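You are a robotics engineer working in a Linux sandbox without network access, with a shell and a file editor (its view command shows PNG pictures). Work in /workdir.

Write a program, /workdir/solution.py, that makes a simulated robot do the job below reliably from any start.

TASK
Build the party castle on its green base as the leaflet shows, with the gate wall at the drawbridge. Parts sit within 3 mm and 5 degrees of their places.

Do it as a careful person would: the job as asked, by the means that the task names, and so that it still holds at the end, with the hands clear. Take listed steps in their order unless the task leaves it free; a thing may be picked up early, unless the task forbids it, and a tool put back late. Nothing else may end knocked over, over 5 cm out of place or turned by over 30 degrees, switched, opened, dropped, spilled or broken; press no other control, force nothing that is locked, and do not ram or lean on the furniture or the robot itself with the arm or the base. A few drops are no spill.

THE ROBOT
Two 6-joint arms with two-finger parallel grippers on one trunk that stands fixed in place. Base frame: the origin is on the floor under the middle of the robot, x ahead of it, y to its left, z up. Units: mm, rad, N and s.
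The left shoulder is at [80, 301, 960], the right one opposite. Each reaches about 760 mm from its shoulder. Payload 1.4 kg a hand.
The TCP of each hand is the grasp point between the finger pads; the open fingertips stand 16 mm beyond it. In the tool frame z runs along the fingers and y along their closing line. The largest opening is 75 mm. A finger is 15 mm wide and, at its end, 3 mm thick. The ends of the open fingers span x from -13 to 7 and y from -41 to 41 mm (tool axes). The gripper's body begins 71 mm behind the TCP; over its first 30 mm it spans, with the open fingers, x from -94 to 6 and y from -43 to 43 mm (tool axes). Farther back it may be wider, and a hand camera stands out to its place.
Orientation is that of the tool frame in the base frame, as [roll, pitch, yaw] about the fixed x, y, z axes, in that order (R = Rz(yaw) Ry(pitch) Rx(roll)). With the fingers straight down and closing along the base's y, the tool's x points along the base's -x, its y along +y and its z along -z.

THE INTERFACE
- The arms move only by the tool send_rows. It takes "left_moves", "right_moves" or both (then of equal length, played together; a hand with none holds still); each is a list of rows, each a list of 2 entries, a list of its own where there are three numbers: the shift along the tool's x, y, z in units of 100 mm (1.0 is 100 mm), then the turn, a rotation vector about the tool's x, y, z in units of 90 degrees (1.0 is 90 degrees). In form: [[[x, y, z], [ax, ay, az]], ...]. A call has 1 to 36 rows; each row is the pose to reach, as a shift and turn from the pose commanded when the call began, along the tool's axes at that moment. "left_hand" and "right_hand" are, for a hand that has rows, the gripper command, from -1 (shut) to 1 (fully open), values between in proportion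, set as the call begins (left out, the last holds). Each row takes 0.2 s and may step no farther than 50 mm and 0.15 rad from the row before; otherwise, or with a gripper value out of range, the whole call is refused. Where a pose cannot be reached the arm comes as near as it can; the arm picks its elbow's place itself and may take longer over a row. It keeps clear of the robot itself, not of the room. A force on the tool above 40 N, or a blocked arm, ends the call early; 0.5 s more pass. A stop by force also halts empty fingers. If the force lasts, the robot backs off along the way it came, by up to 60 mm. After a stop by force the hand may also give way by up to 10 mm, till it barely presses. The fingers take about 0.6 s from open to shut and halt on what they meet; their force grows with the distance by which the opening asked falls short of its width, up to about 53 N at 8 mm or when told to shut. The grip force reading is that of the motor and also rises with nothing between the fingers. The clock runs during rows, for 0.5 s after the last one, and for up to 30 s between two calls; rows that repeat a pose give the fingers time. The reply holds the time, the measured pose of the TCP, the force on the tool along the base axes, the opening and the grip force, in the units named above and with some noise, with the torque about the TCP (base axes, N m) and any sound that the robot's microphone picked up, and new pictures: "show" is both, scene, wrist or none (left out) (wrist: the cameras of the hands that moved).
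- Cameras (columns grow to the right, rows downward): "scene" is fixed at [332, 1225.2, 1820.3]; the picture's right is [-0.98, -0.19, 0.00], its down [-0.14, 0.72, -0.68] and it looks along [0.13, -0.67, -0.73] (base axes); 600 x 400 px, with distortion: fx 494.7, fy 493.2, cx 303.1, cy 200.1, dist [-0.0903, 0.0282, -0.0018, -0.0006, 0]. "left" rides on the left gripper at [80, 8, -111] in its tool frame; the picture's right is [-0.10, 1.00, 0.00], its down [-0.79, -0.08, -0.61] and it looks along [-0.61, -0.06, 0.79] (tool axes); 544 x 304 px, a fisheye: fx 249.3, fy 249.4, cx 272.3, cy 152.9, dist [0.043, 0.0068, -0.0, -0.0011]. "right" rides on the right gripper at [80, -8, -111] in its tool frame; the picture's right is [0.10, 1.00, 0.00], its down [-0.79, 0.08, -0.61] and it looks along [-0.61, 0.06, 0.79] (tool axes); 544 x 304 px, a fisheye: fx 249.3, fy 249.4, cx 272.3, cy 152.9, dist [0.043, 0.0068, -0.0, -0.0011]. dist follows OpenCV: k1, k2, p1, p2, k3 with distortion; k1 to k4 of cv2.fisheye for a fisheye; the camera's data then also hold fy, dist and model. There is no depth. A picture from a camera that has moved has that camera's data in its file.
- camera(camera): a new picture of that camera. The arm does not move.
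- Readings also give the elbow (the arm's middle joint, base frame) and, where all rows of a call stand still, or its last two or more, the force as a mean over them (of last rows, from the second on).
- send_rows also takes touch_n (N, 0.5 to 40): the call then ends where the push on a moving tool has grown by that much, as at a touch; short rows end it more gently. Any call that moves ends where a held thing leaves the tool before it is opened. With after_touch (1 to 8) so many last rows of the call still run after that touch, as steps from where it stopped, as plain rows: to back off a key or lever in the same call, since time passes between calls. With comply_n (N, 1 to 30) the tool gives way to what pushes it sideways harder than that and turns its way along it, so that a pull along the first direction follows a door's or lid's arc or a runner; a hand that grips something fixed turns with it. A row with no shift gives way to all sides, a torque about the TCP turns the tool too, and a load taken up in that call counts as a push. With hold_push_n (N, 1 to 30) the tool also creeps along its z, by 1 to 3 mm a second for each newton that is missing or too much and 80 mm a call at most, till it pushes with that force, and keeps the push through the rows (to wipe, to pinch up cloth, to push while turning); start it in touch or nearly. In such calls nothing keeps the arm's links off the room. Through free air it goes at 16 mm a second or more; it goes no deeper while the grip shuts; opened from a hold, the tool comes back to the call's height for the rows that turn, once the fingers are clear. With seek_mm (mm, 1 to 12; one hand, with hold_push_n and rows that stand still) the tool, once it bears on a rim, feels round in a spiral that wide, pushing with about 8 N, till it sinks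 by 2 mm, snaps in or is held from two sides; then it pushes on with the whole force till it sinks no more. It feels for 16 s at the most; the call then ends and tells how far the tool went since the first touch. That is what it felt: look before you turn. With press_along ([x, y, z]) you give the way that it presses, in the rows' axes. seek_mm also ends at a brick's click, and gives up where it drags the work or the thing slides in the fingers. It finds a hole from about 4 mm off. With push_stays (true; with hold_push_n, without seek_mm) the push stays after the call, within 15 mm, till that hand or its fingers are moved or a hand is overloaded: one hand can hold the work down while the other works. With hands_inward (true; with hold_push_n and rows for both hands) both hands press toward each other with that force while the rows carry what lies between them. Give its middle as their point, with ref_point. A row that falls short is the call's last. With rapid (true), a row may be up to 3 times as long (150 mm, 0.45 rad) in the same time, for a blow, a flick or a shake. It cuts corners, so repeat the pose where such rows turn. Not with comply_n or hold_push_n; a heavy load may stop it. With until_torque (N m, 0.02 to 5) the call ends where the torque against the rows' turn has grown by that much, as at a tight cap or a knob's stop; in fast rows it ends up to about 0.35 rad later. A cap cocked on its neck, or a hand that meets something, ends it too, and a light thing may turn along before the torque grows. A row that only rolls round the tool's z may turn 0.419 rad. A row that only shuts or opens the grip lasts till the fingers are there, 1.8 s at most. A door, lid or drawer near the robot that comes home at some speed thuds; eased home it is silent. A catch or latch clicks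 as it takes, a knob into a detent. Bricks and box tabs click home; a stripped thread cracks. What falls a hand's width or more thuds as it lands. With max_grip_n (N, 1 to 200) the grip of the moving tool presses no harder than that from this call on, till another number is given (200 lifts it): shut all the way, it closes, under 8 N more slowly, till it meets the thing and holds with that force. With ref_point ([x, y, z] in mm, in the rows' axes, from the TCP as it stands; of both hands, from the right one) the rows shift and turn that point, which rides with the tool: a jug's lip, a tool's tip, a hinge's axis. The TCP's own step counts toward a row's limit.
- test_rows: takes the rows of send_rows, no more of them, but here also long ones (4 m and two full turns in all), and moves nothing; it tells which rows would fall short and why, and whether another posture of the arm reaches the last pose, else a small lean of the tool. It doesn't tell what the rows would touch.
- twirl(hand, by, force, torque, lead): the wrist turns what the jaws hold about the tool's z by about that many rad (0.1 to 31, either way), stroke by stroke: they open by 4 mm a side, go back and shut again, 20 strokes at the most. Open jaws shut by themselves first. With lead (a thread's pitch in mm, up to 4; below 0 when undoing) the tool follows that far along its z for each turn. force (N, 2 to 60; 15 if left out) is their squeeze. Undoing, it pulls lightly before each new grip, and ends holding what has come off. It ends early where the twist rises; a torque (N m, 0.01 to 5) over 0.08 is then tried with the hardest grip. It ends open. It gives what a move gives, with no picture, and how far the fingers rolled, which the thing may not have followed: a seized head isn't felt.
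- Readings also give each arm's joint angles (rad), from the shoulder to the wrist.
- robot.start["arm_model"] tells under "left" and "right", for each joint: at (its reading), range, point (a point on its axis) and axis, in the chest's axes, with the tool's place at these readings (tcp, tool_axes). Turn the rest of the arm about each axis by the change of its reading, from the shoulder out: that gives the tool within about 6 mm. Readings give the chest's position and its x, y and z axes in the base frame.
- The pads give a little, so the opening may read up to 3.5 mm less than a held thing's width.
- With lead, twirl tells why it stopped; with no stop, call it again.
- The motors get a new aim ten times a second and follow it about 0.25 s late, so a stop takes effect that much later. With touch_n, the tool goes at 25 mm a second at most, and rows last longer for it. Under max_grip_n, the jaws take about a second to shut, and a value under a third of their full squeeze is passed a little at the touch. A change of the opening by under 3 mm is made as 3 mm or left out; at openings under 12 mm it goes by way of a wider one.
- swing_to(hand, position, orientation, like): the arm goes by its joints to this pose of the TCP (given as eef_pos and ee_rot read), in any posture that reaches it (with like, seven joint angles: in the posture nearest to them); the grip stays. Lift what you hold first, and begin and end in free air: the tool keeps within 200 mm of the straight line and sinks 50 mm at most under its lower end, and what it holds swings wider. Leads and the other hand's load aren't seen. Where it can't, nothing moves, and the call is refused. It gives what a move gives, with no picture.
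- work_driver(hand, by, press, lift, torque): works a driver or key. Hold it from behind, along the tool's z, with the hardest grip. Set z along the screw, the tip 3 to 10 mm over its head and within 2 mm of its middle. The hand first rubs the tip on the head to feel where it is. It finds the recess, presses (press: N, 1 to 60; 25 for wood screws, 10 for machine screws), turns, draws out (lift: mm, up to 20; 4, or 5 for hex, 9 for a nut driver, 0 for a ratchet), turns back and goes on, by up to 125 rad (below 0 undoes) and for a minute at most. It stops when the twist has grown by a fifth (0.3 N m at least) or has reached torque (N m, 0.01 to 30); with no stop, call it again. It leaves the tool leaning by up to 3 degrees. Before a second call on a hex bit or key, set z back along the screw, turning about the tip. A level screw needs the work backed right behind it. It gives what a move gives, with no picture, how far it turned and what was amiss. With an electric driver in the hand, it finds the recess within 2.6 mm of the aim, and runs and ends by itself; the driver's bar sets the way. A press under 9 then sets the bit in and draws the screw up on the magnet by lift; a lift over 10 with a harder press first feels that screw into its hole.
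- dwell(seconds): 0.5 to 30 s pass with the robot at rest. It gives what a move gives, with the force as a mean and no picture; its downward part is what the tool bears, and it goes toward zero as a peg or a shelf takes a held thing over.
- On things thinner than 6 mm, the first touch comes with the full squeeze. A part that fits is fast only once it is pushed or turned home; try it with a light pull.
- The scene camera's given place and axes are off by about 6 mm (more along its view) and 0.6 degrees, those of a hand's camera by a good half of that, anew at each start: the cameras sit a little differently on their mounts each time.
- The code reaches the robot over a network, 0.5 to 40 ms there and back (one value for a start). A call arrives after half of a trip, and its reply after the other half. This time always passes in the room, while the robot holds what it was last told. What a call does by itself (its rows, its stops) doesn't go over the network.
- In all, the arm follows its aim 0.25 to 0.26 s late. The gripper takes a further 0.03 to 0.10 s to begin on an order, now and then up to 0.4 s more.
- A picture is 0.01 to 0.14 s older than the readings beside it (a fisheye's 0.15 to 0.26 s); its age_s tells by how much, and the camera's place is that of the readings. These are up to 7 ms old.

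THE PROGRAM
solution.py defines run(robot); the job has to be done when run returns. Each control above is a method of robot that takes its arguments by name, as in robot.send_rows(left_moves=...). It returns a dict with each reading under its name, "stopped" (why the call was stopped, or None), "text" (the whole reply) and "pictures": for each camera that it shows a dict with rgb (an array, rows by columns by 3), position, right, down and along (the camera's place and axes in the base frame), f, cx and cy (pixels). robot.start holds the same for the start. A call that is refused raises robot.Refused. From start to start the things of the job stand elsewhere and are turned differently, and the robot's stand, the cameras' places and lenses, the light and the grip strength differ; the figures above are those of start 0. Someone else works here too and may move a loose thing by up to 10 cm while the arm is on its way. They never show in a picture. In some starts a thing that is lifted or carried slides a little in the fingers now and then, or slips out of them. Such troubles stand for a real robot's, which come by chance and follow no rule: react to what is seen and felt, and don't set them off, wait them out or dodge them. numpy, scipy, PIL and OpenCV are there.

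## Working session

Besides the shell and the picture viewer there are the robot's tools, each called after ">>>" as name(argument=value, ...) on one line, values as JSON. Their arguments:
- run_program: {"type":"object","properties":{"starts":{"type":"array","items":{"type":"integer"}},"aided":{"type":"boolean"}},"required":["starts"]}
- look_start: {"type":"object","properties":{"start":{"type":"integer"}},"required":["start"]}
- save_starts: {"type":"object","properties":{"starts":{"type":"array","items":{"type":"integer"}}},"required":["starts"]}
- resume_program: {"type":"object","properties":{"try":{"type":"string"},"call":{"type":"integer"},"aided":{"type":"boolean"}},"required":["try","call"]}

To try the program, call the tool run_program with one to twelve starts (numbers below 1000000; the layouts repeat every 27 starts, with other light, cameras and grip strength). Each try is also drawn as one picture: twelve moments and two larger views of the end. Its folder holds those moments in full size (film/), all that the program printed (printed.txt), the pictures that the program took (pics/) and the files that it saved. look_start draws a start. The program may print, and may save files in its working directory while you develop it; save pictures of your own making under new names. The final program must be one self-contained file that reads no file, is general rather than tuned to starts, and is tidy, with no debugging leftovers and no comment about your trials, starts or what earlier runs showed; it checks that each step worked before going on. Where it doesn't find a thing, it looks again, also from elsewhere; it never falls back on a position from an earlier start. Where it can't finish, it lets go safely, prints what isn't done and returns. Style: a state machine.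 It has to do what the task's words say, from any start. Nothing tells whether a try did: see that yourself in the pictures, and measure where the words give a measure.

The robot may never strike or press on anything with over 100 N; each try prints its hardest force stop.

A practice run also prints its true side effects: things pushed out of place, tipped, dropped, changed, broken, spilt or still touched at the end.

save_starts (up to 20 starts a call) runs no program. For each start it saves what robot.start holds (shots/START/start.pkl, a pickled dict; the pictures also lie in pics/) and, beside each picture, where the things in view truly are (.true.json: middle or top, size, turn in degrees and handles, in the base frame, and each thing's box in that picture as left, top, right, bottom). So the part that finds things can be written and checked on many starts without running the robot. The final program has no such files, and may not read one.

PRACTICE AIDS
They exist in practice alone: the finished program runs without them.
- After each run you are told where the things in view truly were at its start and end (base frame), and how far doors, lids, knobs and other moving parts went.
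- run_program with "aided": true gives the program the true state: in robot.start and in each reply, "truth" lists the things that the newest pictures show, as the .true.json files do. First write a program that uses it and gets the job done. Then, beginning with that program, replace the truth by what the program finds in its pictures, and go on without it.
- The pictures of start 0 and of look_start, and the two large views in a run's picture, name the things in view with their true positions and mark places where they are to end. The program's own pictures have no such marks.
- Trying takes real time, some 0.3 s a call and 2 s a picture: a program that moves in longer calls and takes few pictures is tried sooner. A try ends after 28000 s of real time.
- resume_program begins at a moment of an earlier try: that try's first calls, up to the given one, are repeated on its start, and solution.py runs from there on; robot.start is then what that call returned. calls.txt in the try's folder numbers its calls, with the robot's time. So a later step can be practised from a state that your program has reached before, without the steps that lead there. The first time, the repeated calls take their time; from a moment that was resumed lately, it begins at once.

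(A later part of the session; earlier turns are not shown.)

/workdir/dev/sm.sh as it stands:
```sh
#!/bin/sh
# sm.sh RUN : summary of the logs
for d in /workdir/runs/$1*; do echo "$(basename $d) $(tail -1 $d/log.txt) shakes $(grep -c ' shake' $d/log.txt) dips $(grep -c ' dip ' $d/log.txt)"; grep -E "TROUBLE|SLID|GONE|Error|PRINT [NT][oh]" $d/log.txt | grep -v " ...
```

```bash
cd /workdir && cat src/i_finding.py src/j_planning.py
```

```text
# ---------------------------------------------------------------- finding things


class Thing(Body):
    """A part of the castle, or a fixture."""

    def __init__(self, kind, pose):
        super().__init__(pose, SHAPES[kind])
        self.kind = kind


def paint_of(view, paint):
    return likeness(view.image, PAINT_TABLE[PAINT_NAMES.index(paint)])


def agreement(sightings, body, limit=1.0):
    """How many of a body's edge points are found where they should be, and what share of those in view that is."""
    own = [sighting for sighting in sightings if sighting.body is body]
    count = sum(sighting.agreeing(limit) for sighting in own)
    return count, count / max(1, sum(len(sighting.points) for sighting in own))


def shown(sightings, bodies):
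    """Whether bodies are found where they should be; None if too little of them is in view to tell."""
    own = [sighting for sighting in sightings if sighting.body in bodies]
    count, total = sum(sighting.agreeing() for sighting in own), sum(len(sighting.points) for sighting in own)
    return True if count >= max(22, 0.42 * total) else False if count < 0.3 * total - 14 else None


def spot_base(view):
    """The base's pose, flat on the table, from one picture that shows nearly all of it; or None."""
    mask = cv2.morphologyEx((paint_of(view, "green") > 0.5).astype(np.uint8), cv2.MORPH_OPEN, np.ones((3, 3)))
    _, labels, sizes, _ = cv2.connectedComponentsWithStats(cv2.dilate(mask, np.ones((9, 9))))
    found = []
    for label in np.argsort(-sizes[1:, cv2.CC_STAT_AREA])[:3] + 1:
        pixels = np.argwhere((labels == label) & (mask > 0))[:, ::-1]
        middle, sides, angle = cv2.minAreaRect(view.on_level(pixels, BASE_TOP - 3)[:, :2].astype(np.float32))
        if min(sides) < 150 or max(sides) > 300:
            continue
        for quarter in range(4):
            base = Thing("base", standing(*middle, BASE_TOP, (angle + 90 * quarter) * DEG))
            sightings, _ = fit([view], [base], [Belief(base, spread(25, [3, 3, 8]))], reaches=(20, 12, 8, 4, 2, 1.5))
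            found.append((*agreement(sightings, base), base.pose))
    count, share, pose = max(found, key=lambda entry: entry[0], default=(0, 0, None))
    return standing(*pose[:2, 3], BASE_TOP, yaw_of(pose)) if count > 100 and share > 0.55 else None


def locate(thing, views, others, weight, reaches=(10, 6, 3, 1.5)):
    """Fits one thing to the nearest pictures that show it; returns its agreement with them."""
    probes = apply(thing.pose, LOOKS[thing.kind].corners)
    near = sorted(views, key=lambda view: norm(view.pose[:3, 3] - thing.centre))
    shown = [copy.copy(view) for view in itertools.islice((view for view in near if view.shows(probes).mean() > 0.4), 7)]
    beliefs = [Belief(thing, weight)] + [Belief(view, spread(0.7, 0.15)) for view in shown]
    sightings = fit(shown, [thing], beliefs, others, reaches)[0]
    count, share = agreement(sightings, thing)
    return count - 0.7 * max((sighting.agreeing() for sighting in sightings), default=0), share


# How each kind is picked out: its paint, the corners of a convex patch of that, and the ways that it may rest,
# each as its lean, the heights over the table and the turns to try.
Look = collections.namedtuple("Look", "paint corners rests")
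WALL_RESTS = [(0, (9,), range(0, 180, 12)), (90, (4, 20), range(0, 360, 20))]
ROOF_RESTS = [(0, (0, 9, 18), (0,)), (15, (0,), range(0, 360, 45)), (116, (4, 18), range(0, 360, 30))]
FLAG_RESTS = [(0, (7,), range(0, 360, 15)), (90, (4, 18), range(0, 360, 20)), (-90, (4, 18), range(0, 360, 20))]
LOOKS = {
    "base": Look("green", rectangle((-105, 105), (-110, 110)), []),
    "tower": Look("cream", box((-22, 22), (-22, 22), (0, TOWER_HEIGHT)).corners, []),
    "wall": Look("grey", box((-WALL_HALF, WALL_HALF), (-3, 3), (0, WALL_HEIGHT - 4)).corners, WALL_RESTS),
    "gate": Look("pink", box((-WALL_HALF, WALL_HALF), (-3, 3), (0, GATE_HEIGHT - 4)).corners, WALL_RESTS),
    "blue roof": Look("blue", SHAPES["blue roof"].corners[::4], ROOF_RESTS),
    "purple roof": Look("purple", SHAPES["purple roof"].corners[::4], ROOF_RESTS),
    "flag": Look("yellow", SHAPES["flag"].solids[1].corners, FLAG_RESTS),
    "rack": Look("board", rectangle((-139, 139), (-134, 134), BOARD_HEIGHT), []),
    "stand": Look("board", rectangle((-139, 139), (-134, 134), BOARD_HEIGHT), []),
    "leaflet": Look("green", apply(PAGE, PAGE_PATCHES[0]), [(0, (0,), range(-40, 41, 5))]),
}
HOLDERS = {"rack": (("wall", "gate"), RACK_PLACES), "stand": (("flag",), STAND_PLACES)}
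FIXTURES = ("leaflet", *HOLDERS)
COMPASS = np.array(circle(1, 0, 12))[:, :2]
WINDOW_SPOTS = np.array([apply(turn(Z, quarter * math.pi / 2), (side * WINDOW_MIDDLE, -TOWER_HALF, np.mean(WINDOW_HEIGHTS)))
                         for quarter in range(4) for side in (-1, 1)])


def placed_at(poses, points):
    return np.asarray(points, float) @ poses[:, :3, :3].transpose(0, 2, 1) + poses[:, None, :3, 3]


def read_off(view, values, pixels):
    """A map's values at pixels, and which of those the picture shows."""
    columns, rows = np.moveaxis(np.clip(np.round(pixels), 0, view.size - 1).astype(int), -1, 0)
    return values[rows, columns], view.contains(pixels) & view.open_pixels[rows, columns]


def filling(views, maps, poses, corners):
    """How well the paint in the pictures fills the outline of a convex patch at each pose, and ends there."""
    places = placed_at(poses, corners)
    total, count = np.zeros(len(poses)), np.zeros(len(poses))
    outward = np.vstack([COMPASS, unit(COMPASS + np.roll(COMPASS, 1, 0))])
    for view, values in zip(views, maps):
        near = np.flatnonzero(view.shows(places.mean(1)) & (norm(places.mean(1) - view.pose[:3, 3]) < 600))
        pixels = view.project(places[near])
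        rim = np.take_along_axis(pixels, (pixels @ COMPASS.T).argmax(1)[..., None], 1)
        rim = np.hstack([rim, (rim + np.roll(rim, 1, 1)) / 2])
        inside, seen = read_off(view, values, 0.75 * rim + 0.25 * rim.mean(1, keepdims=True))
        outside = read_off(view, values, rim + 4 * outward)[0]
        total[near] += (inside * (1 - 0.7 * outside) * seen).mean(1)
        count[near] += seen.mean(1)
    return total / (count + 1)


def blobs(view, values, least, most):
    """The middles of the patches in a map that have between so many pixels."""
    _, _, sizes, middles = cv2.connectedComponentsWithStats(((values > 0.5) & view.open_pixels).astype(np.uint8))
    return middles[1:][(sizes[1:, cv2.CC_STAT_AREA] >= least) & (sizes[1:, cv2.CC_STAT_AREA] <= most)]


def resting(kind, lean):
    """The pose of a thing that is tipped about its x axis by so many degrees and rests on the level z = 0."""
    pose = turn(X, lean * DEG)
    return shifted(pose, -Z * apply(pose, SHAPES[kind].corners)[:, 2].min())


def blob_guesses(kind, views, maps):
    """Poses that put the middle of a thing's paint on the middle of a patch, for each way that it may rest."""
    rests = np.reshape([standing(0, 0, TABLE + height, yaw * DEG) @ resting(kind, lean)
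                        for lean, heights, yaws in LOOKS[kind].rests for height in heights for yaw in yaws], (-1, 4, 4))
    middles = placed_at(rests, LOOKS[kind].corners).mean(1)
    for view, values in zip(views, maps):
        for pixel in blobs(view, values, 15 if kind == "flag" else 150, 30000):
            poses = rests.copy()
            poses[:, :3, 3] += view.on_level(pixel, middles[:, 2]) - middles
            yield from poses


def window_map(view):
    """Where a picture has small patches that are more purple than the cream round them."""
    logs = np.log(view.image + 4)
    blue = cv2.GaussianBlur(logs[..., 2] - logs[..., 1], (0, 0), 0.8)
    peaks = cv2.morphologyEx(blue, cv2.MORPH_TOPHAT, np.ones((15, 15)))
    return ramp(peaks, 0.2, 0.12) * ramp(blue, 0.03, 0.1) * (logs[..., 0] > logs[..., 1] + 0.03)


def tower_guesses(views, maps):
    """Poses of a tower, upright, leaning or lying, whose upper face has its windows on two patches."""
    middle = WINDOW_SPOTS[:2].mean(0)
    for view, values in zip(views, maps):
        pixels = blobs(view, values, 5, 700)
        for lean in (0, 25, 55, 78, 90, 105):
            rest = shifted(resting("tower", -lean), Z * (TABLE + 4))
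            places = view.on_level(pixels, apply(rest, middle)[2])
            gaps = places[:, None] - places
            for i, j in np.argwhere(abs(norm(gaps) - 2 * WINDOW_MIDDLE) < 4.5):
                pose = turn(Z, math.atan2(gaps[i, j, 1], gaps[i, j, 0])) @ rest
                pose = shifted(pose, (places[i] + places[j]) / 2 - apply(pose, middle))
                if apply(inverse(pose), view.pose[:3, 3])[1] < -2 * TOWER_HALF:
                    yield pose


def holder_guesses(kind, known):
    """Poses of a part in each place of its holder, or of a holder round each of its parts."""
    for holder, (kinds, places) in HOLDERS.items():
        for thing, place in itertools.product(known, places):
            if thing.kind == holder and kind in kinds:
                yield thing.pose @ place
            elif thing.kind in kinds and kind == holder:
                for pose in (thing.pose @ turn(Z, half) @ inverse(place) for half in (0, math.pi)):
                    yield standing(*pose[:2, 3], TABLE, yaw_of(pose))


def guesses(kind, views, known):
    """Likely poses of a thing of this kind, the likeliest first."""
    maps = [paint_of(view, LOOKS[kind].paint) for view in views]
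    windows = [window_map(view) for view in views] if kind == "tower" else []
    held = list(holder_guesses(kind, known))
    poses = np.reshape([*held, *blob_guesses(kind, views, maps), *tower_guesses(views, windows)], (-1, 4, 4))
    favour = 0.3 * (np.arange(len(poses)) < len(held))
    kept = (abs(poses[:, 0, 3] - 510) < 390) & (abs(poses[:, 1, 3] - 100) < 700)
    poses = poses[kept]
    scores = filling(views, maps, poses, LOOKS[kind].corners) + favour[kept]
    if windows:
        hits, seen = zip(*(read_off(view, cv2.dilate(values, np.ones((5, 5))), view.project(placed_at(poses, WINDOW_SPOTS)))
                           for view, values in zip(views, windows)))
        scores += (np.array(hits) * seen).sum((0, 2)) / (np.sum(seen, (0, 2)) + 8)
    order = np.argsort(-scores)
    return poses[order[scores[order] > 0.15]]


def overlap(thing, other):
    """Whether two things would be in the same place; boards only count among themselves."""
    if (thing.kind in HOLDERS) != (other.kind in HOLDERS):
        return False
    cores = [apply(body.pose, 0.7 * body.shape.edges[::8, :3] + 0.3 * body.shape.centre) for body in (thing, other)]
    near = 6 if thing.kind == other.kind else -4
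    return min(thing.distance(cores[1]).min(), other.distance(cores[0]).min()) < near


def search(kind, count, views, known):
    """Up to so many things of a kind that the pictures show besides the known ones."""
    found, tried = [], []
    weight = spread([10, 10, 0.5], [0.1, 0.1, 6]) if kind in FIXTURES else spread(8, 10)
    for pose in guesses(kind, views, known):
        thing, corners = Thing(kind, pose), apply(pose, LOOKS[kind].corners)
        if any(norm(corners[:, None] - earlier).min(1).max() < 9 for earlier in tried):
            continue
        if any(overlap(thing, other) for other in known) or sum(overlap(thing, entry[2]) for entry in found) >= 3:
            continue
        tried.append(corners)
        points, share = locate(thing, views, known, weight)
        if points > 30 and share > 0.45 and not any(overlap(thing, other) for other in known):
            found.append((points * share ** 2, share, thing))
        best = []
        for _, share, thing in sorted(found, key=lambda entry: -entry[0]):
            if len(best) < count and not any(overlap(thing, other) for _, other in best):
                best.append((share, thing))
        if len(tried) >= 6 + 7 * count or sum(share > 0.8 for share, _ in best) == count:
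            break
    return [thing for _, thing in best] if tried else []


# ---------------------------------------------------------------- grasps and plans

SNUG = 3.5  # the least clearance of a hand at a grasp, in mm
BACK_OFF, LIFT, HOVER = 55.0, 34.0, 14.0
REGRASP_COST = 12.0
FLAG_DEPTH = 18.0

# A way to hold a part: the tool's pose and the point between the pads in the part's frame, the part's width there,
# how much wider the fingers are to open, and how little it is liked.
Grasp = collections.namedtuple("Grasp", "tool pinch width spare cost")


def grasp(pinch, pad, axes, width, spare, cost):
    return Grasp(frame(pinch, axes) @ frame(np.negative(pad)), np.array(pinch, float), width, spare, cost)


def tower_grasps():
    return [grasp((0, 0, height), (-5, 0, 2), tool_axes(0.0, tilt * DEG), 2 * TOWER_HALF, 26,
                  ((tilt - 20) / 40) ** 2 + abs(72 - height) / 25)
            for height in (84, 72, 56, 42) for tilt in np.arange(-120, 121, 7.5)]


def wall_grasps(height):
    faces = [grasp((x, 0, height - depth), (-3, 0, 7), tool_axes(0.0, tilt * DEG), WALL_THICK, 26,
                   ((tilt - 20) / 40) ** 2 + abs(x) / 25 + (26 - depth) / 16)
             for depth in (13, 26) for x in (-42, -28, -14, 0, 14, 28, 42) for tilt in np.arange(-60, 91, 7.5)]
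    flat = rotation(X * math.pi / 2)
    edges = [grasp((x, 0, height / 2), (6 * np.sign(tilt), 0, 14.5), flat @ tool_axes(0.0, tilt * DEG), height, 13, 8)
             for x in (-30, 30) for tilt in (-30, -15, 0, 15, 30, 45)]
    return faces + edges * (height < FULL_OPENING - 8)


def roof_grasps():
    return [grasp((0, 0, 2.5 + 6 * (abs(math.cos(tilt)) + abs(math.sin(tilt)))), (0, 0, 10), tool_axes(0.0, tilt),
                  2 * ROOF_RADIUS, 21, ((tilt / DEG - 15) / 40) ** 2) for tilt in np.arange(-150, 151, 7.5) * DEG]


def flag_grasps():
    return [grasp((2, 0, 50), (-2, 0, 7), tool_axes(heading, tilt * DEG), 2 * POLE_RADIUS, 24, ((tilt - 20) / 40) ** 2)
            for heading in (0.0, math.pi) for tilt in np.arange(-45, 91, 7.5)]


def skews(axis, most, step, price):
    """Turns by which the fingers may stand askew to a part, which then turns into line as they shut; with their costs."""
    return [(rotation(axis * sign * angle * DEG), price * (angle / most) ** 1.5 + 0.5, angle * DEG)
            for angle in np.arange(step, most + 1, step) for sign in (-1, 1)]


class Handling:
    """How a kind of part may be gripped and put down, and how exactly it has to be brought to its place."""

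    def __init__(self, grasps, symmetry, askew, force, play, levers, rests=(), makeshifts=()):
        """`levers` tell how many mm of the play a rad of lean and a rad of turn use up. `rests` are the leans and turns in which it may be set down. `makeshifts` are the ways to let it go
        before it is home, each as its lean, its turn, how far it still has to slide, and the cost of that."""
        self.grasps, self.force, self.play, self.rests = grasps, force, play, rests
        self.weights = np.array([1, 1, 1, levers[0], levers[0], levers[1]])
        self.tools = np.array([each.tool for each in grasps])
        self.pinches = np.array([each.pinch for each in grasps])
        self.costs = np.array([each.cost for each in grasps])
        self.openings = np.array([each.width + each.spare for each in grasps])
        self.releases = np.minimum(self.openings, [each.width + 18 for each in grasps])
        self.symmetries = np.array([turn(Z, k * 2 * math.pi / symmetry) for k in range(symmetry)])
        self.skews = [(np.eye(3), 0.0, 0.0), *askew]
        self.makeshifts = [(0, 0, 0, 0.0), *makeshifts]


WALL_MAKESHIFTS = [(0, 0, short, short / 5) for short in (8, 16, 24, 32)] + [
    (sign * lean, 0, short, 5 + 1.5 * lean) for lean, short in ((3, 40), (6, 62), (9, 72)) for sign in (-1, 1)]
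FLAG_MAKESHIFTS = [(sign * lean, 0, 0, 1 + lean / 2) for lean in (3, 6) for sign in (-1, 1)] + [
    (0, sign * angle, 0, 18 + angle / 10) for angle in (20, 40, 60) for sign in (-1, 1)]
TOWER_SKEWS = skews(Z, 24, 12, 3) + skews(X, 30, 10, 4)
TOWER_SKEWS += [(first @ second, 4 + cost + more, max(angle, other)) for first, cost, angle in skews(Z, 24, 12, 3)
                for second, more, other in skews(X, 30, 15, 4)]
ROOF_HANDLING = Handling(roof_grasps(), 24, [], 25, 0.8, (15, 0), [(0, 0)])
HANDLING = {
    "tower": Handling(tower_grasps(), 4, TOWER_SKEWS, 30, 0.55, (14, 22),
                      [(0, yaw) for yaw in (0, 30, 60)] + [(90, yaw) for yaw in range(0, 360, 30)]),
    "wall": Handling(wall_grasps(WALL_HEIGHT), 2, skews(X, 28, 4, 14), 25, 0.7, (28, 53), makeshifts=WALL_MAKESHIFTS),
    "gate": Handling(wall_grasps(GATE_HEIGHT), 2, skews(X, 28, 4, 14), 25, 0.7, (28, 53), makeshifts=WALL_MAKESHIFTS),
    "blue roof": ROOF_HANDLING, "purple roof": ROOF_HANDLING,
    "flag": Handling(flag_grasps(), 1, skews(Z, 56, 8, 5), 20, 0.55, (12, 5), makeshifts=FLAG_MAKESHIFTS),
}


class Slot:
    """A place in the castle: the part's pose in the base's frame, how far above that it enters its socket,
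    grooves or hole, and the places whose parts hold it."""

    def __init__(self, name, kind, pose, depth, supports=()):
        self.name, self.kind, self.pose, self.depth, self.supports = name, kind, pose, depth, supports


CORNERS = ("front left", "front right", "back right", "back left")
TOWER_TOP = TOWER_HEIGHT - SOCKET_DEPTH
TOWERS = [Slot(f"{name} tower", "tower", standing(x, y, -SOCKET_DEPTH), SOCKET_DEPTH) for name, (x, y) in zip(CORNERS, SOCKETS)]
WALLS = [Slot(name, kind, standing(*np.add(SOCKETS[i - 1], SOCKETS[i]) / 2, 0, (i + 1) % 2 * math.pi / 2), TOWER_TOP,
              (TOWERS[i - 1], TOWERS[i]))
         for i, (name, kind) in enumerate([("left wall", "wall"), ("gate", "gate"), ("right wall", "wall"), ("back wall", "wall")])]
ROOFS = [Slot(f"{name} roof", f"{colour} roof", shifted(tower.pose, Z * TOWER_HEIGHT), PEG_HEIGHT, (tower,))
         for name, tower, colour in zip(CORNERS, TOWERS, ("purple", "blue", "purple", "blue"))]
FLAGS = [Slot(f"{name} flag", "flag", shifted(roof.pose, Z * (ROOF_HEIGHT - FLAG_DEPTH)), FLAG_DEPTH, (roof,))
         for name, roof in zip(CORNERS, ROOFS)]
STEPS = [TOWERS, [WALLS[0], *WALLS[2:]], [WALLS[1]], ROOFS, FLAGS]

# A way to let go of a part: its pose then, the heights above that to come down through, and the cost.
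Way = collections.namedtuple("Way", "pose rises cost")


def slot_ways(base, slot):
    for lean, twist, short, cost in HANDLING[slot.kind].makeshifts:
        mouth = base.pose @ slot.pose @ standing(0, 0, slot.depth, twist * DEG)
        top = slot.depth - short + HOVER
        yield Way(mouth @ turn(X, lean * DEG) @ frame(Z * (short - slot.depth)),
                  np.linspace(top, 0, math.ceil(top / 30), endpoint=False), cost)


def backed_off(tools, distance):
    """Tool poses drawn away from a part, half upward and half back along the fingers."""
    poses = np.array(tools)
    poses[..., :3, 3] += distance * unit(Z - poses[..., :3, 2])
    return poses


def ease(arm, bodies, tools, opening, rises, daring=0.0):
    """The cost of coming to each tool pose, of leaving it, and of rising from it by the given heights; inf if it can't.
    With `daring` (0 to 1), that share of the usual margins is given up."""
    costs, index = np.full(len(tools), np.inf), np.arange(len(tools))
    moves = [lambda poses: poses, lambda poses: backed_off(poses, BACK_OFF), lambda poses: backed_off(poses, 20)]
    moves += [functools.partial(shifted, shift=Z * rise) for rise in rises]
    postures, slack = [], np.full(len(tools), 1.0)
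    for move in moves:
        joints = np.full((len(tools), 6), np.nan)
        joints[index] = arm.calibration.backward(move(tools[index]))
        slack[index] = np.minimum(slack[index], arm.calibration.leeway(joints[index]))
        index = index[slack[index] > -0.03 * daring]
        postures.append(joints)
    space, room = Space(arm, bodies + arm.other.bodies(arm.other.parked), opening), np.full(len(tools), 12.0)
    for joints in postures:
        if len(index):
            room[index] = np.minimum(room[index], space.clearance(joints[index], 12.0))
            index = index[room[index] >= SNUG * (1 - daring)]
    costs[index] = 4 * ((12 - room[index]) / 8.5) ** 2 + 3 * np.maximum(0, 1 - slack[index] / 0.3) ** 2
    return costs


class Options:
    """For each arm and each grasp of a part, the cheapest way found to have the hand there."""

    def __init__(self, handling):
        self.handling = handling
        self.costs = np.full((2, len(handling.grasps)), np.inf)
        self.details = {}

    def offer(self, arms, bodies, pose, tools, openings, rises, cost, skew=0.0):
        """Tries tool poses, given in the part's frame, and keeps those that are cheaper than what is known."""
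        poses = pose @ self.handling.symmetries
        for (side, arm), opening in itertools.product(enumerate(arms), np.unique(openings)):
            grasps = np.flatnonzero((openings == opening) & (self.costs[side] > cost))
            if len(grasps):
                tried = (poses[:, None] @ tools[grasps]).reshape(-1, 4, 4)
                costs = cost + ease(arm, bodies, tried, opening, rises).reshape(len(poses), -1)
                for index, best, least in zip(grasps, costs.argmin(0), costs.min(0)):
                    if least < self.costs[side, index]:
                        self.costs[side, index] = least
                        self.details[side, index] = Take(arm, self.handling.grasps[index], poses[best], tools[index],
                                                         opening, max(rises), skew)


# How a part is taken: `pose` is the one of its equivalent poses that `tool` is given in.
Take = collections.namedtuple("Take", "arm grasp pose tool opening lift skew")


def pick_options(arms, bodies, part, lift):
    """The ways to take a part where it is."""
    handling = HANDLING[part.kind]
    options = Options(handling)
    for twist, cost, angle in handling.skews:
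        tools = handling.tools.copy()
        tools[:, :3, :3] = twist @ tools[:, :3, :3]
        tools[:, :3, 3] = handling.pinches + (tools[:, :3, 3] - handling.pinches) @ twist.T
        openings = np.minimum(handling.openings + 6 * round(9 * math.sin(angle)), FULL_OPENING)
        options.offer(arms, bodies + [part], part.pose, tools, openings, [lift], cost, angle)
    return options


def put_options(arms, bodies, kind, ways):
    """The ways to let go of a part; where it then rests freely, they are also ways to take it up again."""
    handling = HANDLING[kind]
    options = Options(handling)
    for way in ways:
        options.offer(arms, bodies, way.pose, handling.tools, handling.releases, way.rises, way.cost)
    return options


def cheapest(first, second):
    """The cost of the best grasp that suits both, and how it is taken."""
    total = first.costs + second.costs + 2 * first.handling.costs
    return total.min(), first.details.get(np.unravel_index(total.argmin(), total.shape))


def best_way(arm, bodies, ways):
    """The best way to let go of what an arm holds, with the one of the equivalent poses that suits it; or None."""
    handling, ways = HANDLING[arm.load.kind], list(ways)
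    poses = np.array([way.pose for way in ways])[:, None] @ handling.symmetries
    costs = np.array([way.cost + ease(arm, bodies, own @ inverse(arm.hold), arm.release, way.rises, daring=1.0)
                      for way, own in zip(ways, poses)])
    way, symmetry = np.unravel_index(costs.argmin(), costs.shape)
    return ways[way]._replace(pose=poses[way, symmetry]) if np.isfinite(costs.min()) else None


def ranked_jobs(now, later):
    """Pairs of a slot and a part, best first, from their costs at present and once the other slots are filled."""
    slots, parts = (list(dict.fromkeys(pair[k] for pair in now)) for k in (0, 1))

    def total(pair):
        others = [slot for slot in slots if slot is not pair[0]]
        spare = [part for part in parts if part is not pair[1]] + [None] * (len(slots) - len(parts))
        return 1.05 * now[pair] + min(sum(later.get(other, 1000) for other in zip(others, order))
                                      for order in itertools.permutations(spare))

    return sorted(now, key=total)


def rough_cost(pick, put):
    """The cost of taking a part to a slot, with a guess at that of setting it down on the way if it has to be."""
    return min(cheapest(pick, put)[0], 2.5 * REGRASP_COST + min(pick.costs.min(), 40) + min(put.costs.min(), 40))


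def squared(hold, grasp):
    """A part's pose in the tool frame once the fingers have turned it into line and pushed it to their middle."""
    pinch, normal = apply(hold, grasp.pinch), hold[:3, :3] @ grasp.tool[:3, 1]
    twist = unit(cross(normal, Y)) * math.acos(min(1.0, normal[1]))
    return frame(pinch * [1, 0, 1], rotation(twist) @ hold[:3, :3]) @ frame(-grasp.pinch)


def nearest_like(pose, kind, other):
    """Of the poses in which a part looks the same, the one nearest to another."""
    return min(pose @ HANDLING[kind].symmetries, key=lambda each: norm(difference(each, other)[3:]))
```

```bash
cd /workdir && cat src/y_workshop.py; cat dev/m_run.py dev/keep.py dev/ed.py
```

```text
# ---------------------------------------------------------------- the robot at its table

KIT = collections.Counter(slot.kind for step in STEPS for slot in step)
LOW = Body(np.eye(4), Shape([box((170, 1500), (-1500, 1500), (600, 852))]))  # where things not yet seen may stand
FAR = Body(np.eye(4), Shape([box((560, 1500), (-1500, 1500), (600, 1500))]))
SURVEY = [(260, 300), (260, 560), (440, 600), (450, 330), (640, 590), (650, 360), (560, 470), (330, 440),
          (270, -180), (280, -400), (460, -420), (460, -200), (650, -350), (620, -160), (370, -300)]
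CAMERA_DOUBT = spread(3, 0.7)
HOLD_DOUBT, SLIDE_DOUBT = spread([1.5, 0.3, 1.5], [0.6, 2.5, 0.6]), spread([3, 0.5, 3], [1.2, 5, 1.2])
IN_PLACE = spread([0.5, 0.5, 0.3], [0.6, 0.6, 1.5])


def turned_weight(weight, pose):
    """A weight matrix given along a pose's axes, along the outer axes."""
    axes = np.kron(np.eye(2), pose[:3, :3])
    return axes @ weight @ axes.T


class Workshop:
    """Both arms, what is known of the things round them, and the moves and looks that every step is made of."""

    def __init__(self, robot):
        self.arms = [Arm(robot, side) for side in SIDES]
        self.arms[0].other, self.arms[1].other = self.arms[::-1]
        self.chance = np.random.default_rng(0)
        self.base = None
        self.parts = []
        self.placed = {}  # the part in each slot that is filled
        self.fixtures = []
        self.fences = [LOW, FAR]

    # ---- what is where

    def things(self):
        held = [arm.load for arm in self.arms]
        return [thing for thing in [self.base, *self.parts] if thing and thing not in held]

    def loose(self):
        return [part for part in self.things()[1:] if part not in self.placed.values()]

    def missing(self):
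        return KIT - collections.Counter(part.kind for part in self.parts)

    def obstacles(self, without=None):
        lowered = [Body(shifted(fixture.pose, -Z * TOUCH), fixture.shape) for fixture in self.fixtures]
        return [TABLE_TOP, *self.fences, *lowered, *(thing for thing in self.things() if thing is not without)]

    def ground(self, points, margin=0.0):
        """The height of the table, board or base under each point; with a margin, points near an edge count as beyond it."""
        heights = np.full(len(points), TABLE)
        for body in [self.base, *(fixture for fixture in self.fixtures if fixture.kind in HOLDERS)]:
            half = body.shape.solids[0].corners.max(0)[:2]
            inside = (abs(apply(inverse(body.pose), points)[:, :2]) < half - margin).all(1)
            heights[inside] = BASE_TOP if body is self.base else TABLE + BOARD_HEIGHT
        return heights

    def straighten(self, part):
        """Takes the small errors out of a loose part's pose that show in how it rests."""
        axes = part.pose[:3, :3]
        nearest = axes[:, abs(axes[2]).argmax()] * np.sign(axes[2, abs(axes[2]).argmax()])
        if nearest[2] > math.cos(5 * DEG):
            part.pose = nudge(part.pose, np.concatenate([np.zeros(3), cross(nearest, Z)]))
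        corners = part.corners
        part.pose = shifted(part.pose, Z * np.clip((self.ground(corners, 5) - corners[:, 2]).max(), 0, 6))

    def seat(self, slot):
        """Where a part has to go, as the parts that are to hold it stand."""
        pose = self.base.pose @ slot.pose
        if not slot.supports:
            return pose
        mouth, spots, moved = pose[:3, 3] + Z * slot.depth, [], []
        for support in slot.supports:
            due = self.base.pose @ support.pose
            spots.append(mouth + 0.73 * (due[:3, 3] - mouth) * [1, 1, 0])
            moved.append(apply(self.placed[support].pose @ inverse(due), spots[-1]))
        twist = cross(unit(spots[-1] - spots[0]), unit(moved[-1] - moved[0])) * Z
        return nudge(pose, np.concatenate([np.mean(moved, 0) - np.mean(spots, 0), twist]))

    def free_rests(self, part):
        """Poses in which a part could be set down on flat, free spots, the roomiest spot first."""
        grid = np.array(list(itertools.product(np.arange(200.0, 640, 15), np.arange(-480.0, 640, 15), [TABLE])))
        outline = ConvexHull(np.vstack([body.corners for body in self.fixtures + self.things()])[:, :2]).equations
        grid = grid[(grid[:, :2] @ outline[:, :2].T + outline[:, 2]).max(1) < -40]
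        grid[:, 2] = self.ground(grid)
        flat = np.all([self.ground(grid + offset) == grid[:, 2] for offset in circle(42, 0, 12)], 0)
        grid = grid[flat & (grid[:, 2] < BASE_TOP)]
        room = np.min([body.distance(grid + Z * 16) for body in self.things() + self.fences if body is not part]
                      + [np.where(height > 12, np.inf, height) for height in (body.distance(grid + Z * 16) + 6 for body in self.fixtures)], 0)
        merit = np.minimum(room, 110) - 0.25 * np.min([abs(norm((grid - hub(sign))[:, :2]) - 390) for sign in SIDES.values()], 0)
        merit[room < 48] = -np.inf
        while len(grid) and np.isfinite(merit.max()):
            spot = grid[merit.argmax()]
            merit[norm(grid - spot) < 85] = -np.inf
            rests = [resting(part.kind, lean) for lean, _ in HANDLING[part.kind].rests]
            poses = [standing(*spot, yaw * DEG) @ shifted(rest, -apply(rest, part.shape.centre) * [1, 1, 0])
                     for rest, (_, yaw) in zip(rests, HANDLING[part.kind].rests)]
            skin = part_balls(part.shape)[..., :3].reshape(-1, 3)
            yield [pose for pose in poses if min(body.distance(apply(pose, skin) + Z * 10).min()
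                                                 for body in self.obstacles(part)) > 9]

    # ---- moving

    def space(self, arm, more=()):
        """Everything that an arm has to keep clear of as things stand."""
        other = arm.other.bodies() + ([arm.other.load] if arm.other.load else [])
        return Space(arm, [*self.obstacles(), *other, *more], arm.opening, arm.load and Body(arm.hold, arm.load.shape))

    def move(self, arm, posture, short=0.0):
        """Takes an arm to a posture, or to so many mm before it."""
        found = route(self.space(arm), arm.joints, posture)
        if found is None:
            raise Trouble(f"no free way for the {arm.side} arm")
        path, clearances = found
        gone = travel(arm.sign, path)
        kept = gone <= gone[-1] - short
        if kept.sum() > 1:
            arm.follow(path[kept], np.clip(10 + clearances[kept], 14, 44))

    def park(self, arm):
        if stride(arm.parked, arm.joints) > 30:
            self.move(arm, arm.parked)
            arm.synchronise()

    # ---- looking

    def vantages(self, arm, points, distances, cost, more=()):
        """Free postures that have the points in the picture, in the order of cost(postures, eyes)."""
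        postures, eyes = lookouts(arm, np.mean(points, 0), *distances, self.chance)
        space, order, room = self.space(arm, more), np.argsort(cost(postures, eyes)), ROOMY + 20 * bool(more)
        for first in range(0, len(order), 40):
            batch = postures[order[first:first + 40]]
            for posture in batch[space.clearance(batch, room) >= room]:
                if arm.camera(posture).unhidden(points, () if more else arm.other.bodies()).mean() > 0.85:
                    yield posture

    def look_from(self, arm, postures):
        """A picture from the first of some postures that the arm can get to, in a list; or an empty list."""
        for posture in itertools.islice(postures, 3):
            if route(self.space(arm), arm.joints, posture):
                self.move(arm, posture)
                return [arm.look()]
        return []

    def look_down(self, arm, spot, radius, distances):
        """A picture of a spot from as steeply above as the arm conveniently can."""
        return self.look_from(arm, self.vantages(arm, np.add(circle(radius, 0, 8), spot), distances, lambda postures, eyes: (
            0.25 * stride(postures, arm.joints) + 400 * np.arccos(unit(eyes - spot)[:, 2]))))

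    def find_base(self):
        for (x, y), arm in itertools.product([(440, 55), (520, 150), (360, -50), (400, 200), (520, -80)], self.arms):
            views = self.look_down(arm, (x, y, BASE_TOP), 150, (400, 470))
            pose = spot_base(views[0]) if views else None
            self.park(arm)
            if pose is not None:
                return pose
        return None

    def base_views(self, arm, count):
        """Pictures of the base from postures as unlike one another as can be."""
        taken, views = [arm.joints], []
        rim = apply(self.base.pose, circle(90, 0, 8))
        for _ in range(count):
            views += self.look_from(arm, self.vantages(arm, rim, (170, 380), lambda postures, eyes: (
                0.2 * stride(postures, taken[-1]) - np.min([stride(postures, earlier) for earlier in taken], 0))))
            taken.append(arm.joints)
        self.park(arm)
        return views

    def calibrate(self):
        """Finds where each camera sits from its view of the fingers, and each arm's errors from views of the base.
        Returns the pictures, if enough of them agree."""
        views = []
        for arm in self.arms:
            own = self.base_views(arm, 12)
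            first, fingers = own[0], Body(np.eye(4), hand_shape(round(arm.opening)))
            screens = first.screens
            for view in own:
                view.pose, view.screens, view.gripper = arm.given_mount, [], Body(frame((0, 0, -1000)), fingers.shape)
            fit(own[:8], [fingers], [Belief(first, spread(3, 0.35))]
                + [Belief(view, spread(0.001, 0.001), np.eye(4), first) for view in own[1:8]], reaches=(12, 8, 4, 2, 1.5))
            arm.calibration.mount = first.pose
            for view in own:
                view.screens, view.gripper = screens, arm.gripper()
            views += own
        for reaches in ((25, 15, 8, 4, 2, 1.5), (12, 8, 4, 2, 1.5), (8, 4, 2, 1.5)):
            fixes = []
            for view in views:
                view.pose = view.arm.calibration.camera(view.read, view.strain)
                sightings, covariances = fit([view], [self.base], [Belief(view, spread(15, 4))], reaches=reaches)
                count, share = agreement(sightings, self.base)
                if count > 150 and share > 0.7:
                    fixes.append(base_fix(view.arm.calibration, view, self.base, covariances[view]))
            if not fixes:
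                return []
            misses = calibrate([arm.calibration for arm in self.arms], fixes, self.base)
        for view in views:
            view.pose = view.arm.calibration.camera(view.read, view.strain)
        agreed = [sum(miss < 8 for fix, miss in zip(fixes, misses) if fix.calibration is arm.calibration) for arm in self.arms]
        return views if min(agreed) >= 7 else []

    def survey(self, spots):
        """Pictures of spots on the table, each by the arm on its side."""
        views = []
        for arm in self.arms:
            own = [(x, y, TABLE + 40) for x, y in spots if (y - 40) * arm.sign > 0]
            if own:
                self.park(arm.other)
                arm.grip(0, 1, max_grip_n=10)
            for spot in own:
                views += self.look_down(arm, spot, 80, (270, 400))
        return views

    def recognise(self, views):
        """Adds the parts and fixtures that are not yet known and that the pictures show."""
        for kind in ("leaflet", "gate", "rack", "wall", "rack", "blue roof", "purple roof", "tower", "flag", "stand", "flag"):
            known = self.things() + self.fixtures
            if kind in FIXTURES and not any(fixture.kind == kind for fixture in self.fixtures):
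                self.fixtures += search(kind, 1, views, known)
            elif self.missing()[kind]:
                for part in search(kind, self.missing()[kind], views, known):
                    self.straighten(part)
                    self.parts.append(part)

    def confirm(self, thing, views, belief, reaches=(16, 10, 5, 2.5, 1.5)):
        """Fits a thing to pictures, as the last of them has it. It keeps its pose if it is not there, or (None) if
        they can't tell."""
        before, earlier = thing.pose, [copy.copy(view) for view in views[:-1]]
        beliefs = [belief] + [Belief(view, spread(1.5, 0.3)) for view in earlier]
        sightings = fit(earlier + views[-1:], [thing], beliefs, self.things() + self.fixtures, reaches)[0]
        verdict = shown(sightings[-1:], [thing])
        if not verdict:
            thing.pose = before
        return verdict

    def find_slide(self, arm, views):
        """Puts the held part where it fits the pictures best, of the poses that it may have slid to."""
        part, closing = arm.load, arm.tool[:3, 1]
        start, pads, fits = part.pose, frame(apply(part.pose @ inverse(arm.hold), (0, 0, 6))), []
        for angle in (0, -10, 10, -20, 20):
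            for distance in (0, 7, 14, 21, 28):
                part.pose = shifted(pads @ turn(closing, angle * DEG) @ inverse(pads) @ start, distance * (closing * closing[2] - Z))
                sightings = fit(views, [part], [Belief(part, turned_weight(SLIDE_DOUBT, arm.tool))], self.things(), (8, 4, 2, 1.5))[0]
                count, share = agreement(sightings, part)
                fits.append((count * share if not fits else 0.88 * count * share - 4, share, part.pose))
            _, share, part.pose = max(fits, key=lambda entry: entry[0])
            if share > 0.6:
                break

    def gone(self, view):
        """The loose parts that a picture should show and doesn't."""
        absent = []
        for part in self.loose():
            pose = part.pose
            if norm(part.centre - view.pose[:3, 3]) < 420 and view.shows(part.corners).mean() > 0.6:
                if self.confirm(part, [view], Belief(part, spread(5, 4))) is False or norm(difference(part.pose, pose)[:3]) > 14:
                    absent.append(part)
                part.pose = pose
        return absent

    def castle_beliefs(self, views):
        """What is known of the cameras, the base and the parts on it before they are fitted to pictures."""
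        base = self.base
        beliefs = [Belief(view, CAMERA_DOUBT) for view in views] + [Belief(base, spread([2, 2, 0.05], [0.05, 0.05, 0.7]))]
        for slot, part in self.placed.items():
            yaw = yaw_of(inverse(base.pose) @ part.pose if slot in ROOFS + FLAGS else slot.pose)
            beliefs.append(Belief(part, IN_PLACE, standing(*slot.pose[:3, 3], yaw), base))
        return beliefs

    def fit_castle(self, views, part=None, belief=None):
        """Fits the cameras and the castle to pictures, and then a part too if its belief is given; returns the sightings."""
        built, beliefs = [self.base, *self.placed.values()], self.castle_beliefs(views)
        others = [*self.things(), *self.fixtures, *([part] if part else [])]
        if belief:
            return fit(views, built + [part], beliefs + [belief], others, (6, 3, 2, 1.5))[0]
        return fit(views, built, beliefs, others, (16, 8, 4, 2))[0]


def run(robot):
    opt=dict(l.split('=') for l in open('/workdir/dev/options.txt').read().split())
    resumed=robot.start.get('clock',0)>0.5
    rec=Recorder(robot); LOG=open('log.txt','w',buffering=1); FITS=[]; t0=time.process_time()
    def log(*a): print(f'{rec.calls:4d} {rec.clock:6.0f}',*a,file=LOG)
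    G_['log']=log
    if resumed:
        b=take(opt['resume'],rec); rec.calls=b.call; state=getattr(b,b.state)
        for a in b.arms: a.note(robot.start)
    else: b=Builder(rec); state=b.prepare
    cur=['']
    def patch(owner,name):
        def deco(g):
            f=owner[name] if isinstance(owner,dict) else getattr(owner,name)
            h=lambda *a,**k:g(f,*a,**k); h.__name__=name
            owner.__setitem__(name,h) if isinstance(owner,dict) else setattr(owner,name,h)
        return deco
    @patch(Arm,'look')
    def _(f,a):
        v=f(a); v.number=rec.calls; v.side=a.side; return v
    last=[None]
    @patch(G_,'fit')
    def _(f,*a,**k):
        r=f(*a,**k); last[0]=r[0]; return r
    def record(tag):
        by={}
        for s in last[0] or []:
            if len(s.points):
                m=np.full(len(s.points),np.nan); m[s.found]=s.misses()[0]
                by.setdefault((s.view.number,s.view.side),[]).append(np.column_stack([s.view.project(apply(s.body.pose,s.points)),m]).astype(np.float32))
        for k,v in by.items(): FITS.append((tag,*k,np.vstack(v)))
    def agr(body): return '/'.join(f'{s.agreeing()}:{len(s.points)}' for s in last[0] if s.body is body)
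    quiet=[0]
    @patch(Workshop,'gone')
    def _(f,w,v):
        quiet[0]=1; r=f(w,v); quiet[0]=0
        if r: log('   GONE',[(p.kind,p.centre.round()) for p in r])
        return r
    @patch(Workshop,'confirm')
    def _(f,w,th,views,*a,**k):
        p=th.pose; r=f(w,th,views,*a,**k)
        if views and (not quiet[0] or r is False):
            record(cur[0]); log('   confirm',th.kind,r,fmt(difference(th.pose,p)),agr(th),('tool-miss',fmt(difference(w.arm.tool,th.pose@w.take.tool))) if cur[0]=='grasp' and not w.arm.load else '')
        return r
    @patch(Workshop,'fit_castle')
    def _(f,w,views,part=None,*a,**k):
        if not a: w.p0=[v.pose for v in views],w.base.pose; r=f(w,views,part); record(cur[0]); return r
        p,B=w.p0; r=f(w,views,part,*a,**k); record(cur[0])
        log('   castle base',agr(w.base),fmt(difference(w.base.pose,B))[[0,1,5]],'part',agr(part),'cam',*[norm(difference(v.pose,q)[:3]).round(1) for v,q in zip(views,p)],*(('off',fmt(difference(part.pose,w.seat(w.slot)))) if part and (cur[0]!='line_up' or part.pose[2,3]<w.entry()[2,3]+5) else ()))
        return r
    @patch(Workshop,'find_slide')
    def _(f,w,a,views):
        p=a.load.pose; f(w,a,views); d=difference(a.load.pose,p)
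        if len(views)==1 or norm(d[:3])>3:
            last[0]=[Sighting(v,a.load,w.things()) for v in views]; [s.search(1.5) for s in last[0]]; record('slide')
            log('   SLID' if norm(d[:3])>5 else '   hold',fmt(d),agr(a.load),a.opening)
    @patch(Arm,'send')
    def _(f,a,aims,*x,**k):
        a0=a.aim
        try: return f(a,aims,*x,**k)
        except Trouble as e:
            if 'reach' in str(e): keep((a.sign,a0,np.array(aims),a.other.read,str(e)),f'reach_{rec.calls}.pkl')
            raise
    @patch(Arm,'dipped')
    def _(f,a,h):
        r=f(a,h); log('     miss',np.round(difference(r[1],b.entry())*[1,1,1,1/DEG,1/DEG,1/DEG],2)[[0,1,3,4,5]],'h %.1f'%(a.load.pose[2,3]-h),'hold',fmt(difference(a.hold,inverse(b.take.grasp.tool)))); return r
    for n in('shake_to','dip','trim','shake'):
        @patch(Arm,n)
        def _(f,a,*x,n=n):
            r=f(a,*x); log('    ',n,*((np.flatnonzero(x[1])+1,) if n=='shake' else ('F',a.force))); return r
    @patch(Arm,'grip')
    def _(f,a,o,*x,**k):
        r=f(a,o,*x,**k)
        if cur[0] in('grasp','push_home','set_down'): log('   grip',o,'->',a.opening,'F',a.force)
        return r
    @patch(Workshop,'recognise')
    def _(f,w,views):
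        n=len(w.parts); f(w,views); log('   found',*[f'{p.kind}{np.int32(p.centre)}L{lean_of(p.pose)/DEG:.0f}' for p in w.parts[n:]],[(x.kind,np.int32(x.pose[:2,3]).tolist()) for x in w.fixtures],'missing',dict(w.missing()))
        if w.missing() and 'views' in opt: keep(w,f'views_{rec.calls}.pkl')
    class Stop(Exception): pass
    STATES=[n for n in vars(Builder) if n in 'prepare take_stock choose approach grasp set_down carry line_up push_home check_place recover finish post_observer inspect twist find_castle'.split()]
    for n in STATES:
        @patch(Builder,n)
        def _(f,w,n=n):
            cur[0]=n
            if n in('choose','carry','recover'):
                w.call=rec.calls; w.state=n; w.sightings=None; v=w.views; w.views=[]; keep(w,f'ck_{rec.calls}.pkl'); w.views=v
                with open('fits.pkl','wb') as o: pickle.dump(FITS,o)
            if len(w.placed)>=int(opt.get('parts',99)) and n=='choose' or w.troubles>int(opt.get('troubles',99)): raise Stop
            log(n.upper()); t=time.process_time()
            try: r=f(w)
            except (Trouble,w.refused) as e: log('  TROUBLE',e); w.said=getattr(w,'said',[])+[f'{rec.calls} {n} {e}'[:90]]; raise
            if n=='choose' and r==w.approach:
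                k=w.take; T=k.pose@k.tool
                log('  ->',w.slot.name,np.int32(w.part.centre),k.arm.side,'pinch',k.grasp.pinch,'tilt %.0f'%(math.acos(-T[2,2])/DEG),'in part %.0f'%(math.acos(-k.grasp.tool[2,2])/DEG),'skew %.0f'%(k.skew/DEG),'open',k.opening,'rest',None if w.rest is None else (np.int32(w.rest[:3,3]),round(lean_of(w.rest)/DEG)),'cpu %.0f'%(time.process_time()-t))
            return r
    G_['print']=lambda *a,**k:(__import__('builtins').print(*a,**k) if k else log('PRINT',*a))
    try: experiment(b) if 'experiment' in G_ else b.run(getattr(b,state.__name__ if not resumed else b.state))
    except Stop: pass
    except Exception: log(traceback.format_exc()); b.said=getattr(b,'said',[])+[traceback.format_exc()[-200:]]
    with open('fits.pkl','wb') as o: pickle.dump(FITS,o)
    b.views=[]; b.sightings=None; keep(b,'end.pkl')
    log('END placed',len(b.placed),'troubles',b.troubles,'cpu',round(time.process_time()-t0))
    __import__('builtins').print(len(b.placed),'placed')


# dev only
import pickle, time, os, glob, io, sys, traceback
np.set_printoptions(precision=2, suppress=True, linewidth=220)
G_=globals()
def fmt(d): return np.round(d*[1,1,1,1/DEG,1/DEG,1/DEG],1)
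class Recorder:
    def __init__(s, robot, first=0):
        s.robot=robot; s.Refused=robot.Refused; s.start=robot.start; s.calls=first; s.pics={'left':0,'right':0}; s.clock=0; s.log=[]
    def __getattr__(s,name):
        def call(**kw):
            s.calls+=1
            r=getattr(s.robot,name)(**kw); s.clock=r.get('clock',s.clock); s.last=r
            for h,p in r.get('pictures',{}).items(): s.pics[h]+=1; p['number']=s.calls
            return r
        return call
class Keeper(pickle.Pickler):
    def persistent_id(s,o):
        if isinstance(o,type) and G_.get(o.__name__) is o and o.__module__==Recorder.__module__: return ('class',o.__name__)
        if isinstance(o,Recorder): return ('robot',)
        if isinstance(o,Slot): return ('slot',o.name)
        if o is s.refused: return ('refused',)
        if isinstance(o,Shape):
            for k,v in SHAPES.items():
                if v is o: return ('shape',k)
            if hasattr(o,'made'): return ('made',)+o.made
        if isinstance(o,np.ndarray) and o.shape==(304,544,3):
            return ('image',str(o.dtype),cv2.imencode('.jpg',np.clip(o,0,255).astype(np.uint8),[1,97,cv2.IMWRITE_JPEG_SAMPLING_FACTOR,cv2.IMWRITE_JPEG_SAMPLING_FACTOR_444])[1].tobytes())
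class Taker(pickle.Unpickler):
    robot=None
    def persistent_load(s,p):
        if p[0]=='class': return G_[p[1]]
        if p[0]=='robot': return s.robot
        if p[0]=='slot': return [x for st in STEPS for x in st if x.name==p[1]][0]
        if p[0]=='refused': return getattr(s.robot,'Refused',KeyError)
        if p[0]=='shape': return SHAPES[p[1]]
        if p[0]=='made': return G_[p[1]](*p[2])
        if p[0]=='image': return cv2.imdecode(np.frombuffer(p[2],np.uint8),1).astype(p[1])
def _mark(name):
    f=G_[name]
    def g(*a): o=f(*a); o.made=(name,a); return o
    G_[name]=g
for _n in('hand_shape','wrist_shape','limb_shape'): _mark(_n)
def keep(o,path):
    with open(path,'wb') as f: k=Keeper(f); k.refused=getattr(o,'refused',k); k.dump(o)
def take(path,robot=None):
    with open(path,'rb') as f: t=Taker(f); t.robot=robot; return t.load()
def overlay(v,sightings=(),sc=2,lim=1.0,box=None):
    im=cv2.resize(np.clip(v.image,0,255).astype(np.uint8),None,fx=sc,fy=sc,interpolation=cv2.INTER_CUBIC); P=[]
    for s in sightings:
        if s.view is not v or not len(s.points): continue
        uv=(v.project(apply(s.body.pose,s.points))+.5)*sc-.5; m=np.full(len(uv),np.nan); m[s.found]=s.misses()[0]; P.append(uv)
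        for u,e in zip(uv,m):
            c=(255,0,0) if np.isnan(e) else (255,255,0) if abs(e)>lim else (0,255,255)
            x,y=int(round(u[0])),int(round(u[1])); im[max(y,0):max(y+1+(sc>2),0),max(x,0):max(x+1+(sc>2),0)]=c
    if box and P:
        c=(P[0].min(0)+P[0].max(0))/2; im=cv2.getRectSubPix(im,(box,box),(int(c[0]),int(c[1])))
    return im[::-1,::-1].copy()
def sheet(ims,cols,out='/workdir/viz/a.png',labels=None):
    H=max(i.shape[0] for i in ims);W=max(i.shape[1] for i in ims)
    ims=[cv2.copyMakeBorder(i,0,H-i.shape[0],0,W-i.shape[1],0) for i in ims]
    for k,i in enumerate(ims): cv2.putText(i,str(labels[k] if labels else k),(3,14),0,.5,(255,255,0),1)
    while len(ims)%cols: ims.append(np.zeros_like(ims[0]))
    cv2.imwrite(out,np.vstack([np.hstack(ims[i:i+cols]) for i in range(0,len(ims),cols)])[:,:,::-1])
# ed.py: helper for exact replacements
def sub(path,*pairs):
    p='/workdir/'+path; s=open(p).read()
    for a,b in zip(pairs[::2],pairs[1::2]):
        assert s.count(a)==1,(path,s.count(a),a[:70]); s=s.replace(a,b)
    open(p,'w').write(s)
def between(path,a,b,new):
    p='/workdir/'+path; s=open(p).read(); assert s.count(a)==1,(s.count(a),a); i=s.index(a); j=s.index(b,i+len(a)) if b else len(s)
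    open(p,'w').write(s[:i]+new+s[j:])
```

```bash
cd /workdir && dev/sm.sh 026 170 10; ls runs/026*/reach_*
```

```text
026_start13  615    942 END placed 11 troubles -inf cpu 106 shakes 40 dips 13
 198 352 TROUBLE right hand out of reach, approached as far as the arm can: row 12 (row 12: the arm would meet the other arm; short by 14.0 mm and 0.122 rad)
 407 655 SLID [-0.1 1.3 -5.6 1.9 0.4 0.1] 52:83/128:131 5.6
 573 887 SLID [ 1. 3.1 -17.5 6. 2.1 0.7] 27:45 52.8
 589 910 SLID [ 0.5 -0.4 6.6 -1.4 -0.6 -0. ] 19:43/14:83 52.8
 592 914 SLID [ 0.1 -1. 7. -2.4 -2.1 -0.2] 17:44/63:80 52.8
 611 932 PRINT No way found to bring a part to: back left roof
 611 932 PRINT Not done: back left roof, front left flag, front right flag, back right flag, back left flag
026_start16  607    978 END placed 10 troubles 6 cpu 113 shakes 28 dips 12
 375 629 TROUBLE the back wall is not home
 411 680 TROUBLE the back wall is not home
 454 753 GONE [('gate', array([ 354., -262., 779.]))]
 601 973 TROUBLE left hand out of reach, approached as far as the arm can: row 5 (row 5: the arm would meet the other arm; short by 5.0 mm and 0.017 rad)
 603 975 TROUBLE right hand out of reach, approached as far as the arm can: row 1 (row 1: the arm would meet the other arm; short by 15.0 mm and 0.017 rad)
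 605 976 TROUBLE right hand out of reach, approached as far as the arm can: row 1 (row 1: the arm would meet the other arm; short by 19.0 mm and 0.017 rad)
 607 978 TROUBLE right hand out of reach, approached as far as the arm can: row 1 (row 1: the arm would meet the other arm; short by 18.0 mm and 0.017 rad)
026_start2  834   1309 END placed 10 troubles -inf cpu 136 shakes 43 dips 13
 244 416 SLID [-0.1 0.9 -5.1 0.1 0.5 0.1] 215:225 43.7
 312 516 TROUBLE the back wall is not home
 327 545 SLID [ -2.1 -1.5 -11.7 -5.7 -1.1 2.3] 74:107 5.4
 336 558 SLID [-0.5 4.8 9.3 9.2 2.4 -0.6] 66:106/55:131 5.4
 368 607 GONE [('wall', array([ 286., -212., 770.]))]
 434 710 SLID [ -2.7 -0.9 -19.3 -2.8 -0.8 2.6] 63:108 5.4
 617 983 TROUBLE stopped in row 6 (left hand): the held thing left the tool; the commanded pose is now the measured one
 660 1051 SLID [-0.7 -0.9 -5.5 -0.9 -0.8 0. ] 14:46/29:74 52.4
 832 1303 PRINT No way found to bring a part to: front left roof, back left roof
 832 1303 PRINT Not done: front left roof, back left roof, front left flag, front right flag, back right flag, back left flag
026_start23  932   1364 END placed 16 troubles -inf cpu 133 shakes 59 dips 18
 450 694 SLID [-0.6 2.9 -9.5 -0.8 -0. 0.6] 31:73 5.3
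 502 771 SLID [-0.5 1.5 -5.4 -1.9 -1.2 -0.4] 70:79/99:120 5.3
 775 1161 SLID [ 2. -4.7 -8.2 5.1 1.9 -1.1] 38:48/82:90 3.9
 821 1222 SLID [ 1.5 -3.6 -6.6 6. 1.8 -1.5] 32:46/78:91 3.9
 864 1278 SLID [ 1.1 -3.1 -4.7 6.5 2. -0.4] 40:44/80:87 3.9
 880 1295 TROUBLE the back left flag is not home
026_start24  344    546 END placed 5 troubles 6 cpu 58 shakes 15 dips 5
 203 342 SLID [-4.3 -3.5 -5.4 -0.5 0.8 0.3] 216:233 43.8
 344 546 TROUBLE left hand out of reach, approached as far as the arm can: row 5 (row 5: the arm would meet the other arm; short by 14.0 mm and 0.07 rad)
 344 546 TROUBLE a straight move is out of reach
 344 546 TROUBLE a straight move is out of reach
 344 546 TROUBLE a straight move is out of reach
 344 546 TROUBLE a straight move is out of reach
 344 546 TROUBLE a straight move is out of reach
026_start3  876   1295 END placed 12 troubles 6 cpu 133 shakes 60 dips 18
 457 712 TROUBLE right hand out of reach, approached as far as the arm can: row 1 (row 1: the arm would meet the other arm; short by 6.0 mm and 0.0 rad)
 676 1025 SLID [ 5.9 -1. -2.4 0.2 1.3 0.2] 41:50/82:99 4.0
 698 1052 TROUBLE the back right flag is not home
 722 1091 SLID [ 3.7 -0.9 -7.1 1.1 4.4 0.2] 40:48/81:93 4.0
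 738 1109 TROUBLE the front left flag is not home
 788 1178 TROUBLE the back left flag is not home
 816 1215 SLID [ 4. -0.6 -5.3 1. 6.4 0.4] 43:52/63:82 4.0
 836 1238 TROUBLE the front right flag is not home
 876 1295 TROUBLE the front left flag is not home
runs/026_start13/reach_198.pkl
runs/026_start16/reach_601.pkl
runs/026_start16/reach_603.pkl
runs/026_start16/reach_605.pkl
runs/026_start16/reach_607.pkl
runs/026_start24/reach_344.pkl
runs/026_start3/reach_457.pkl
```

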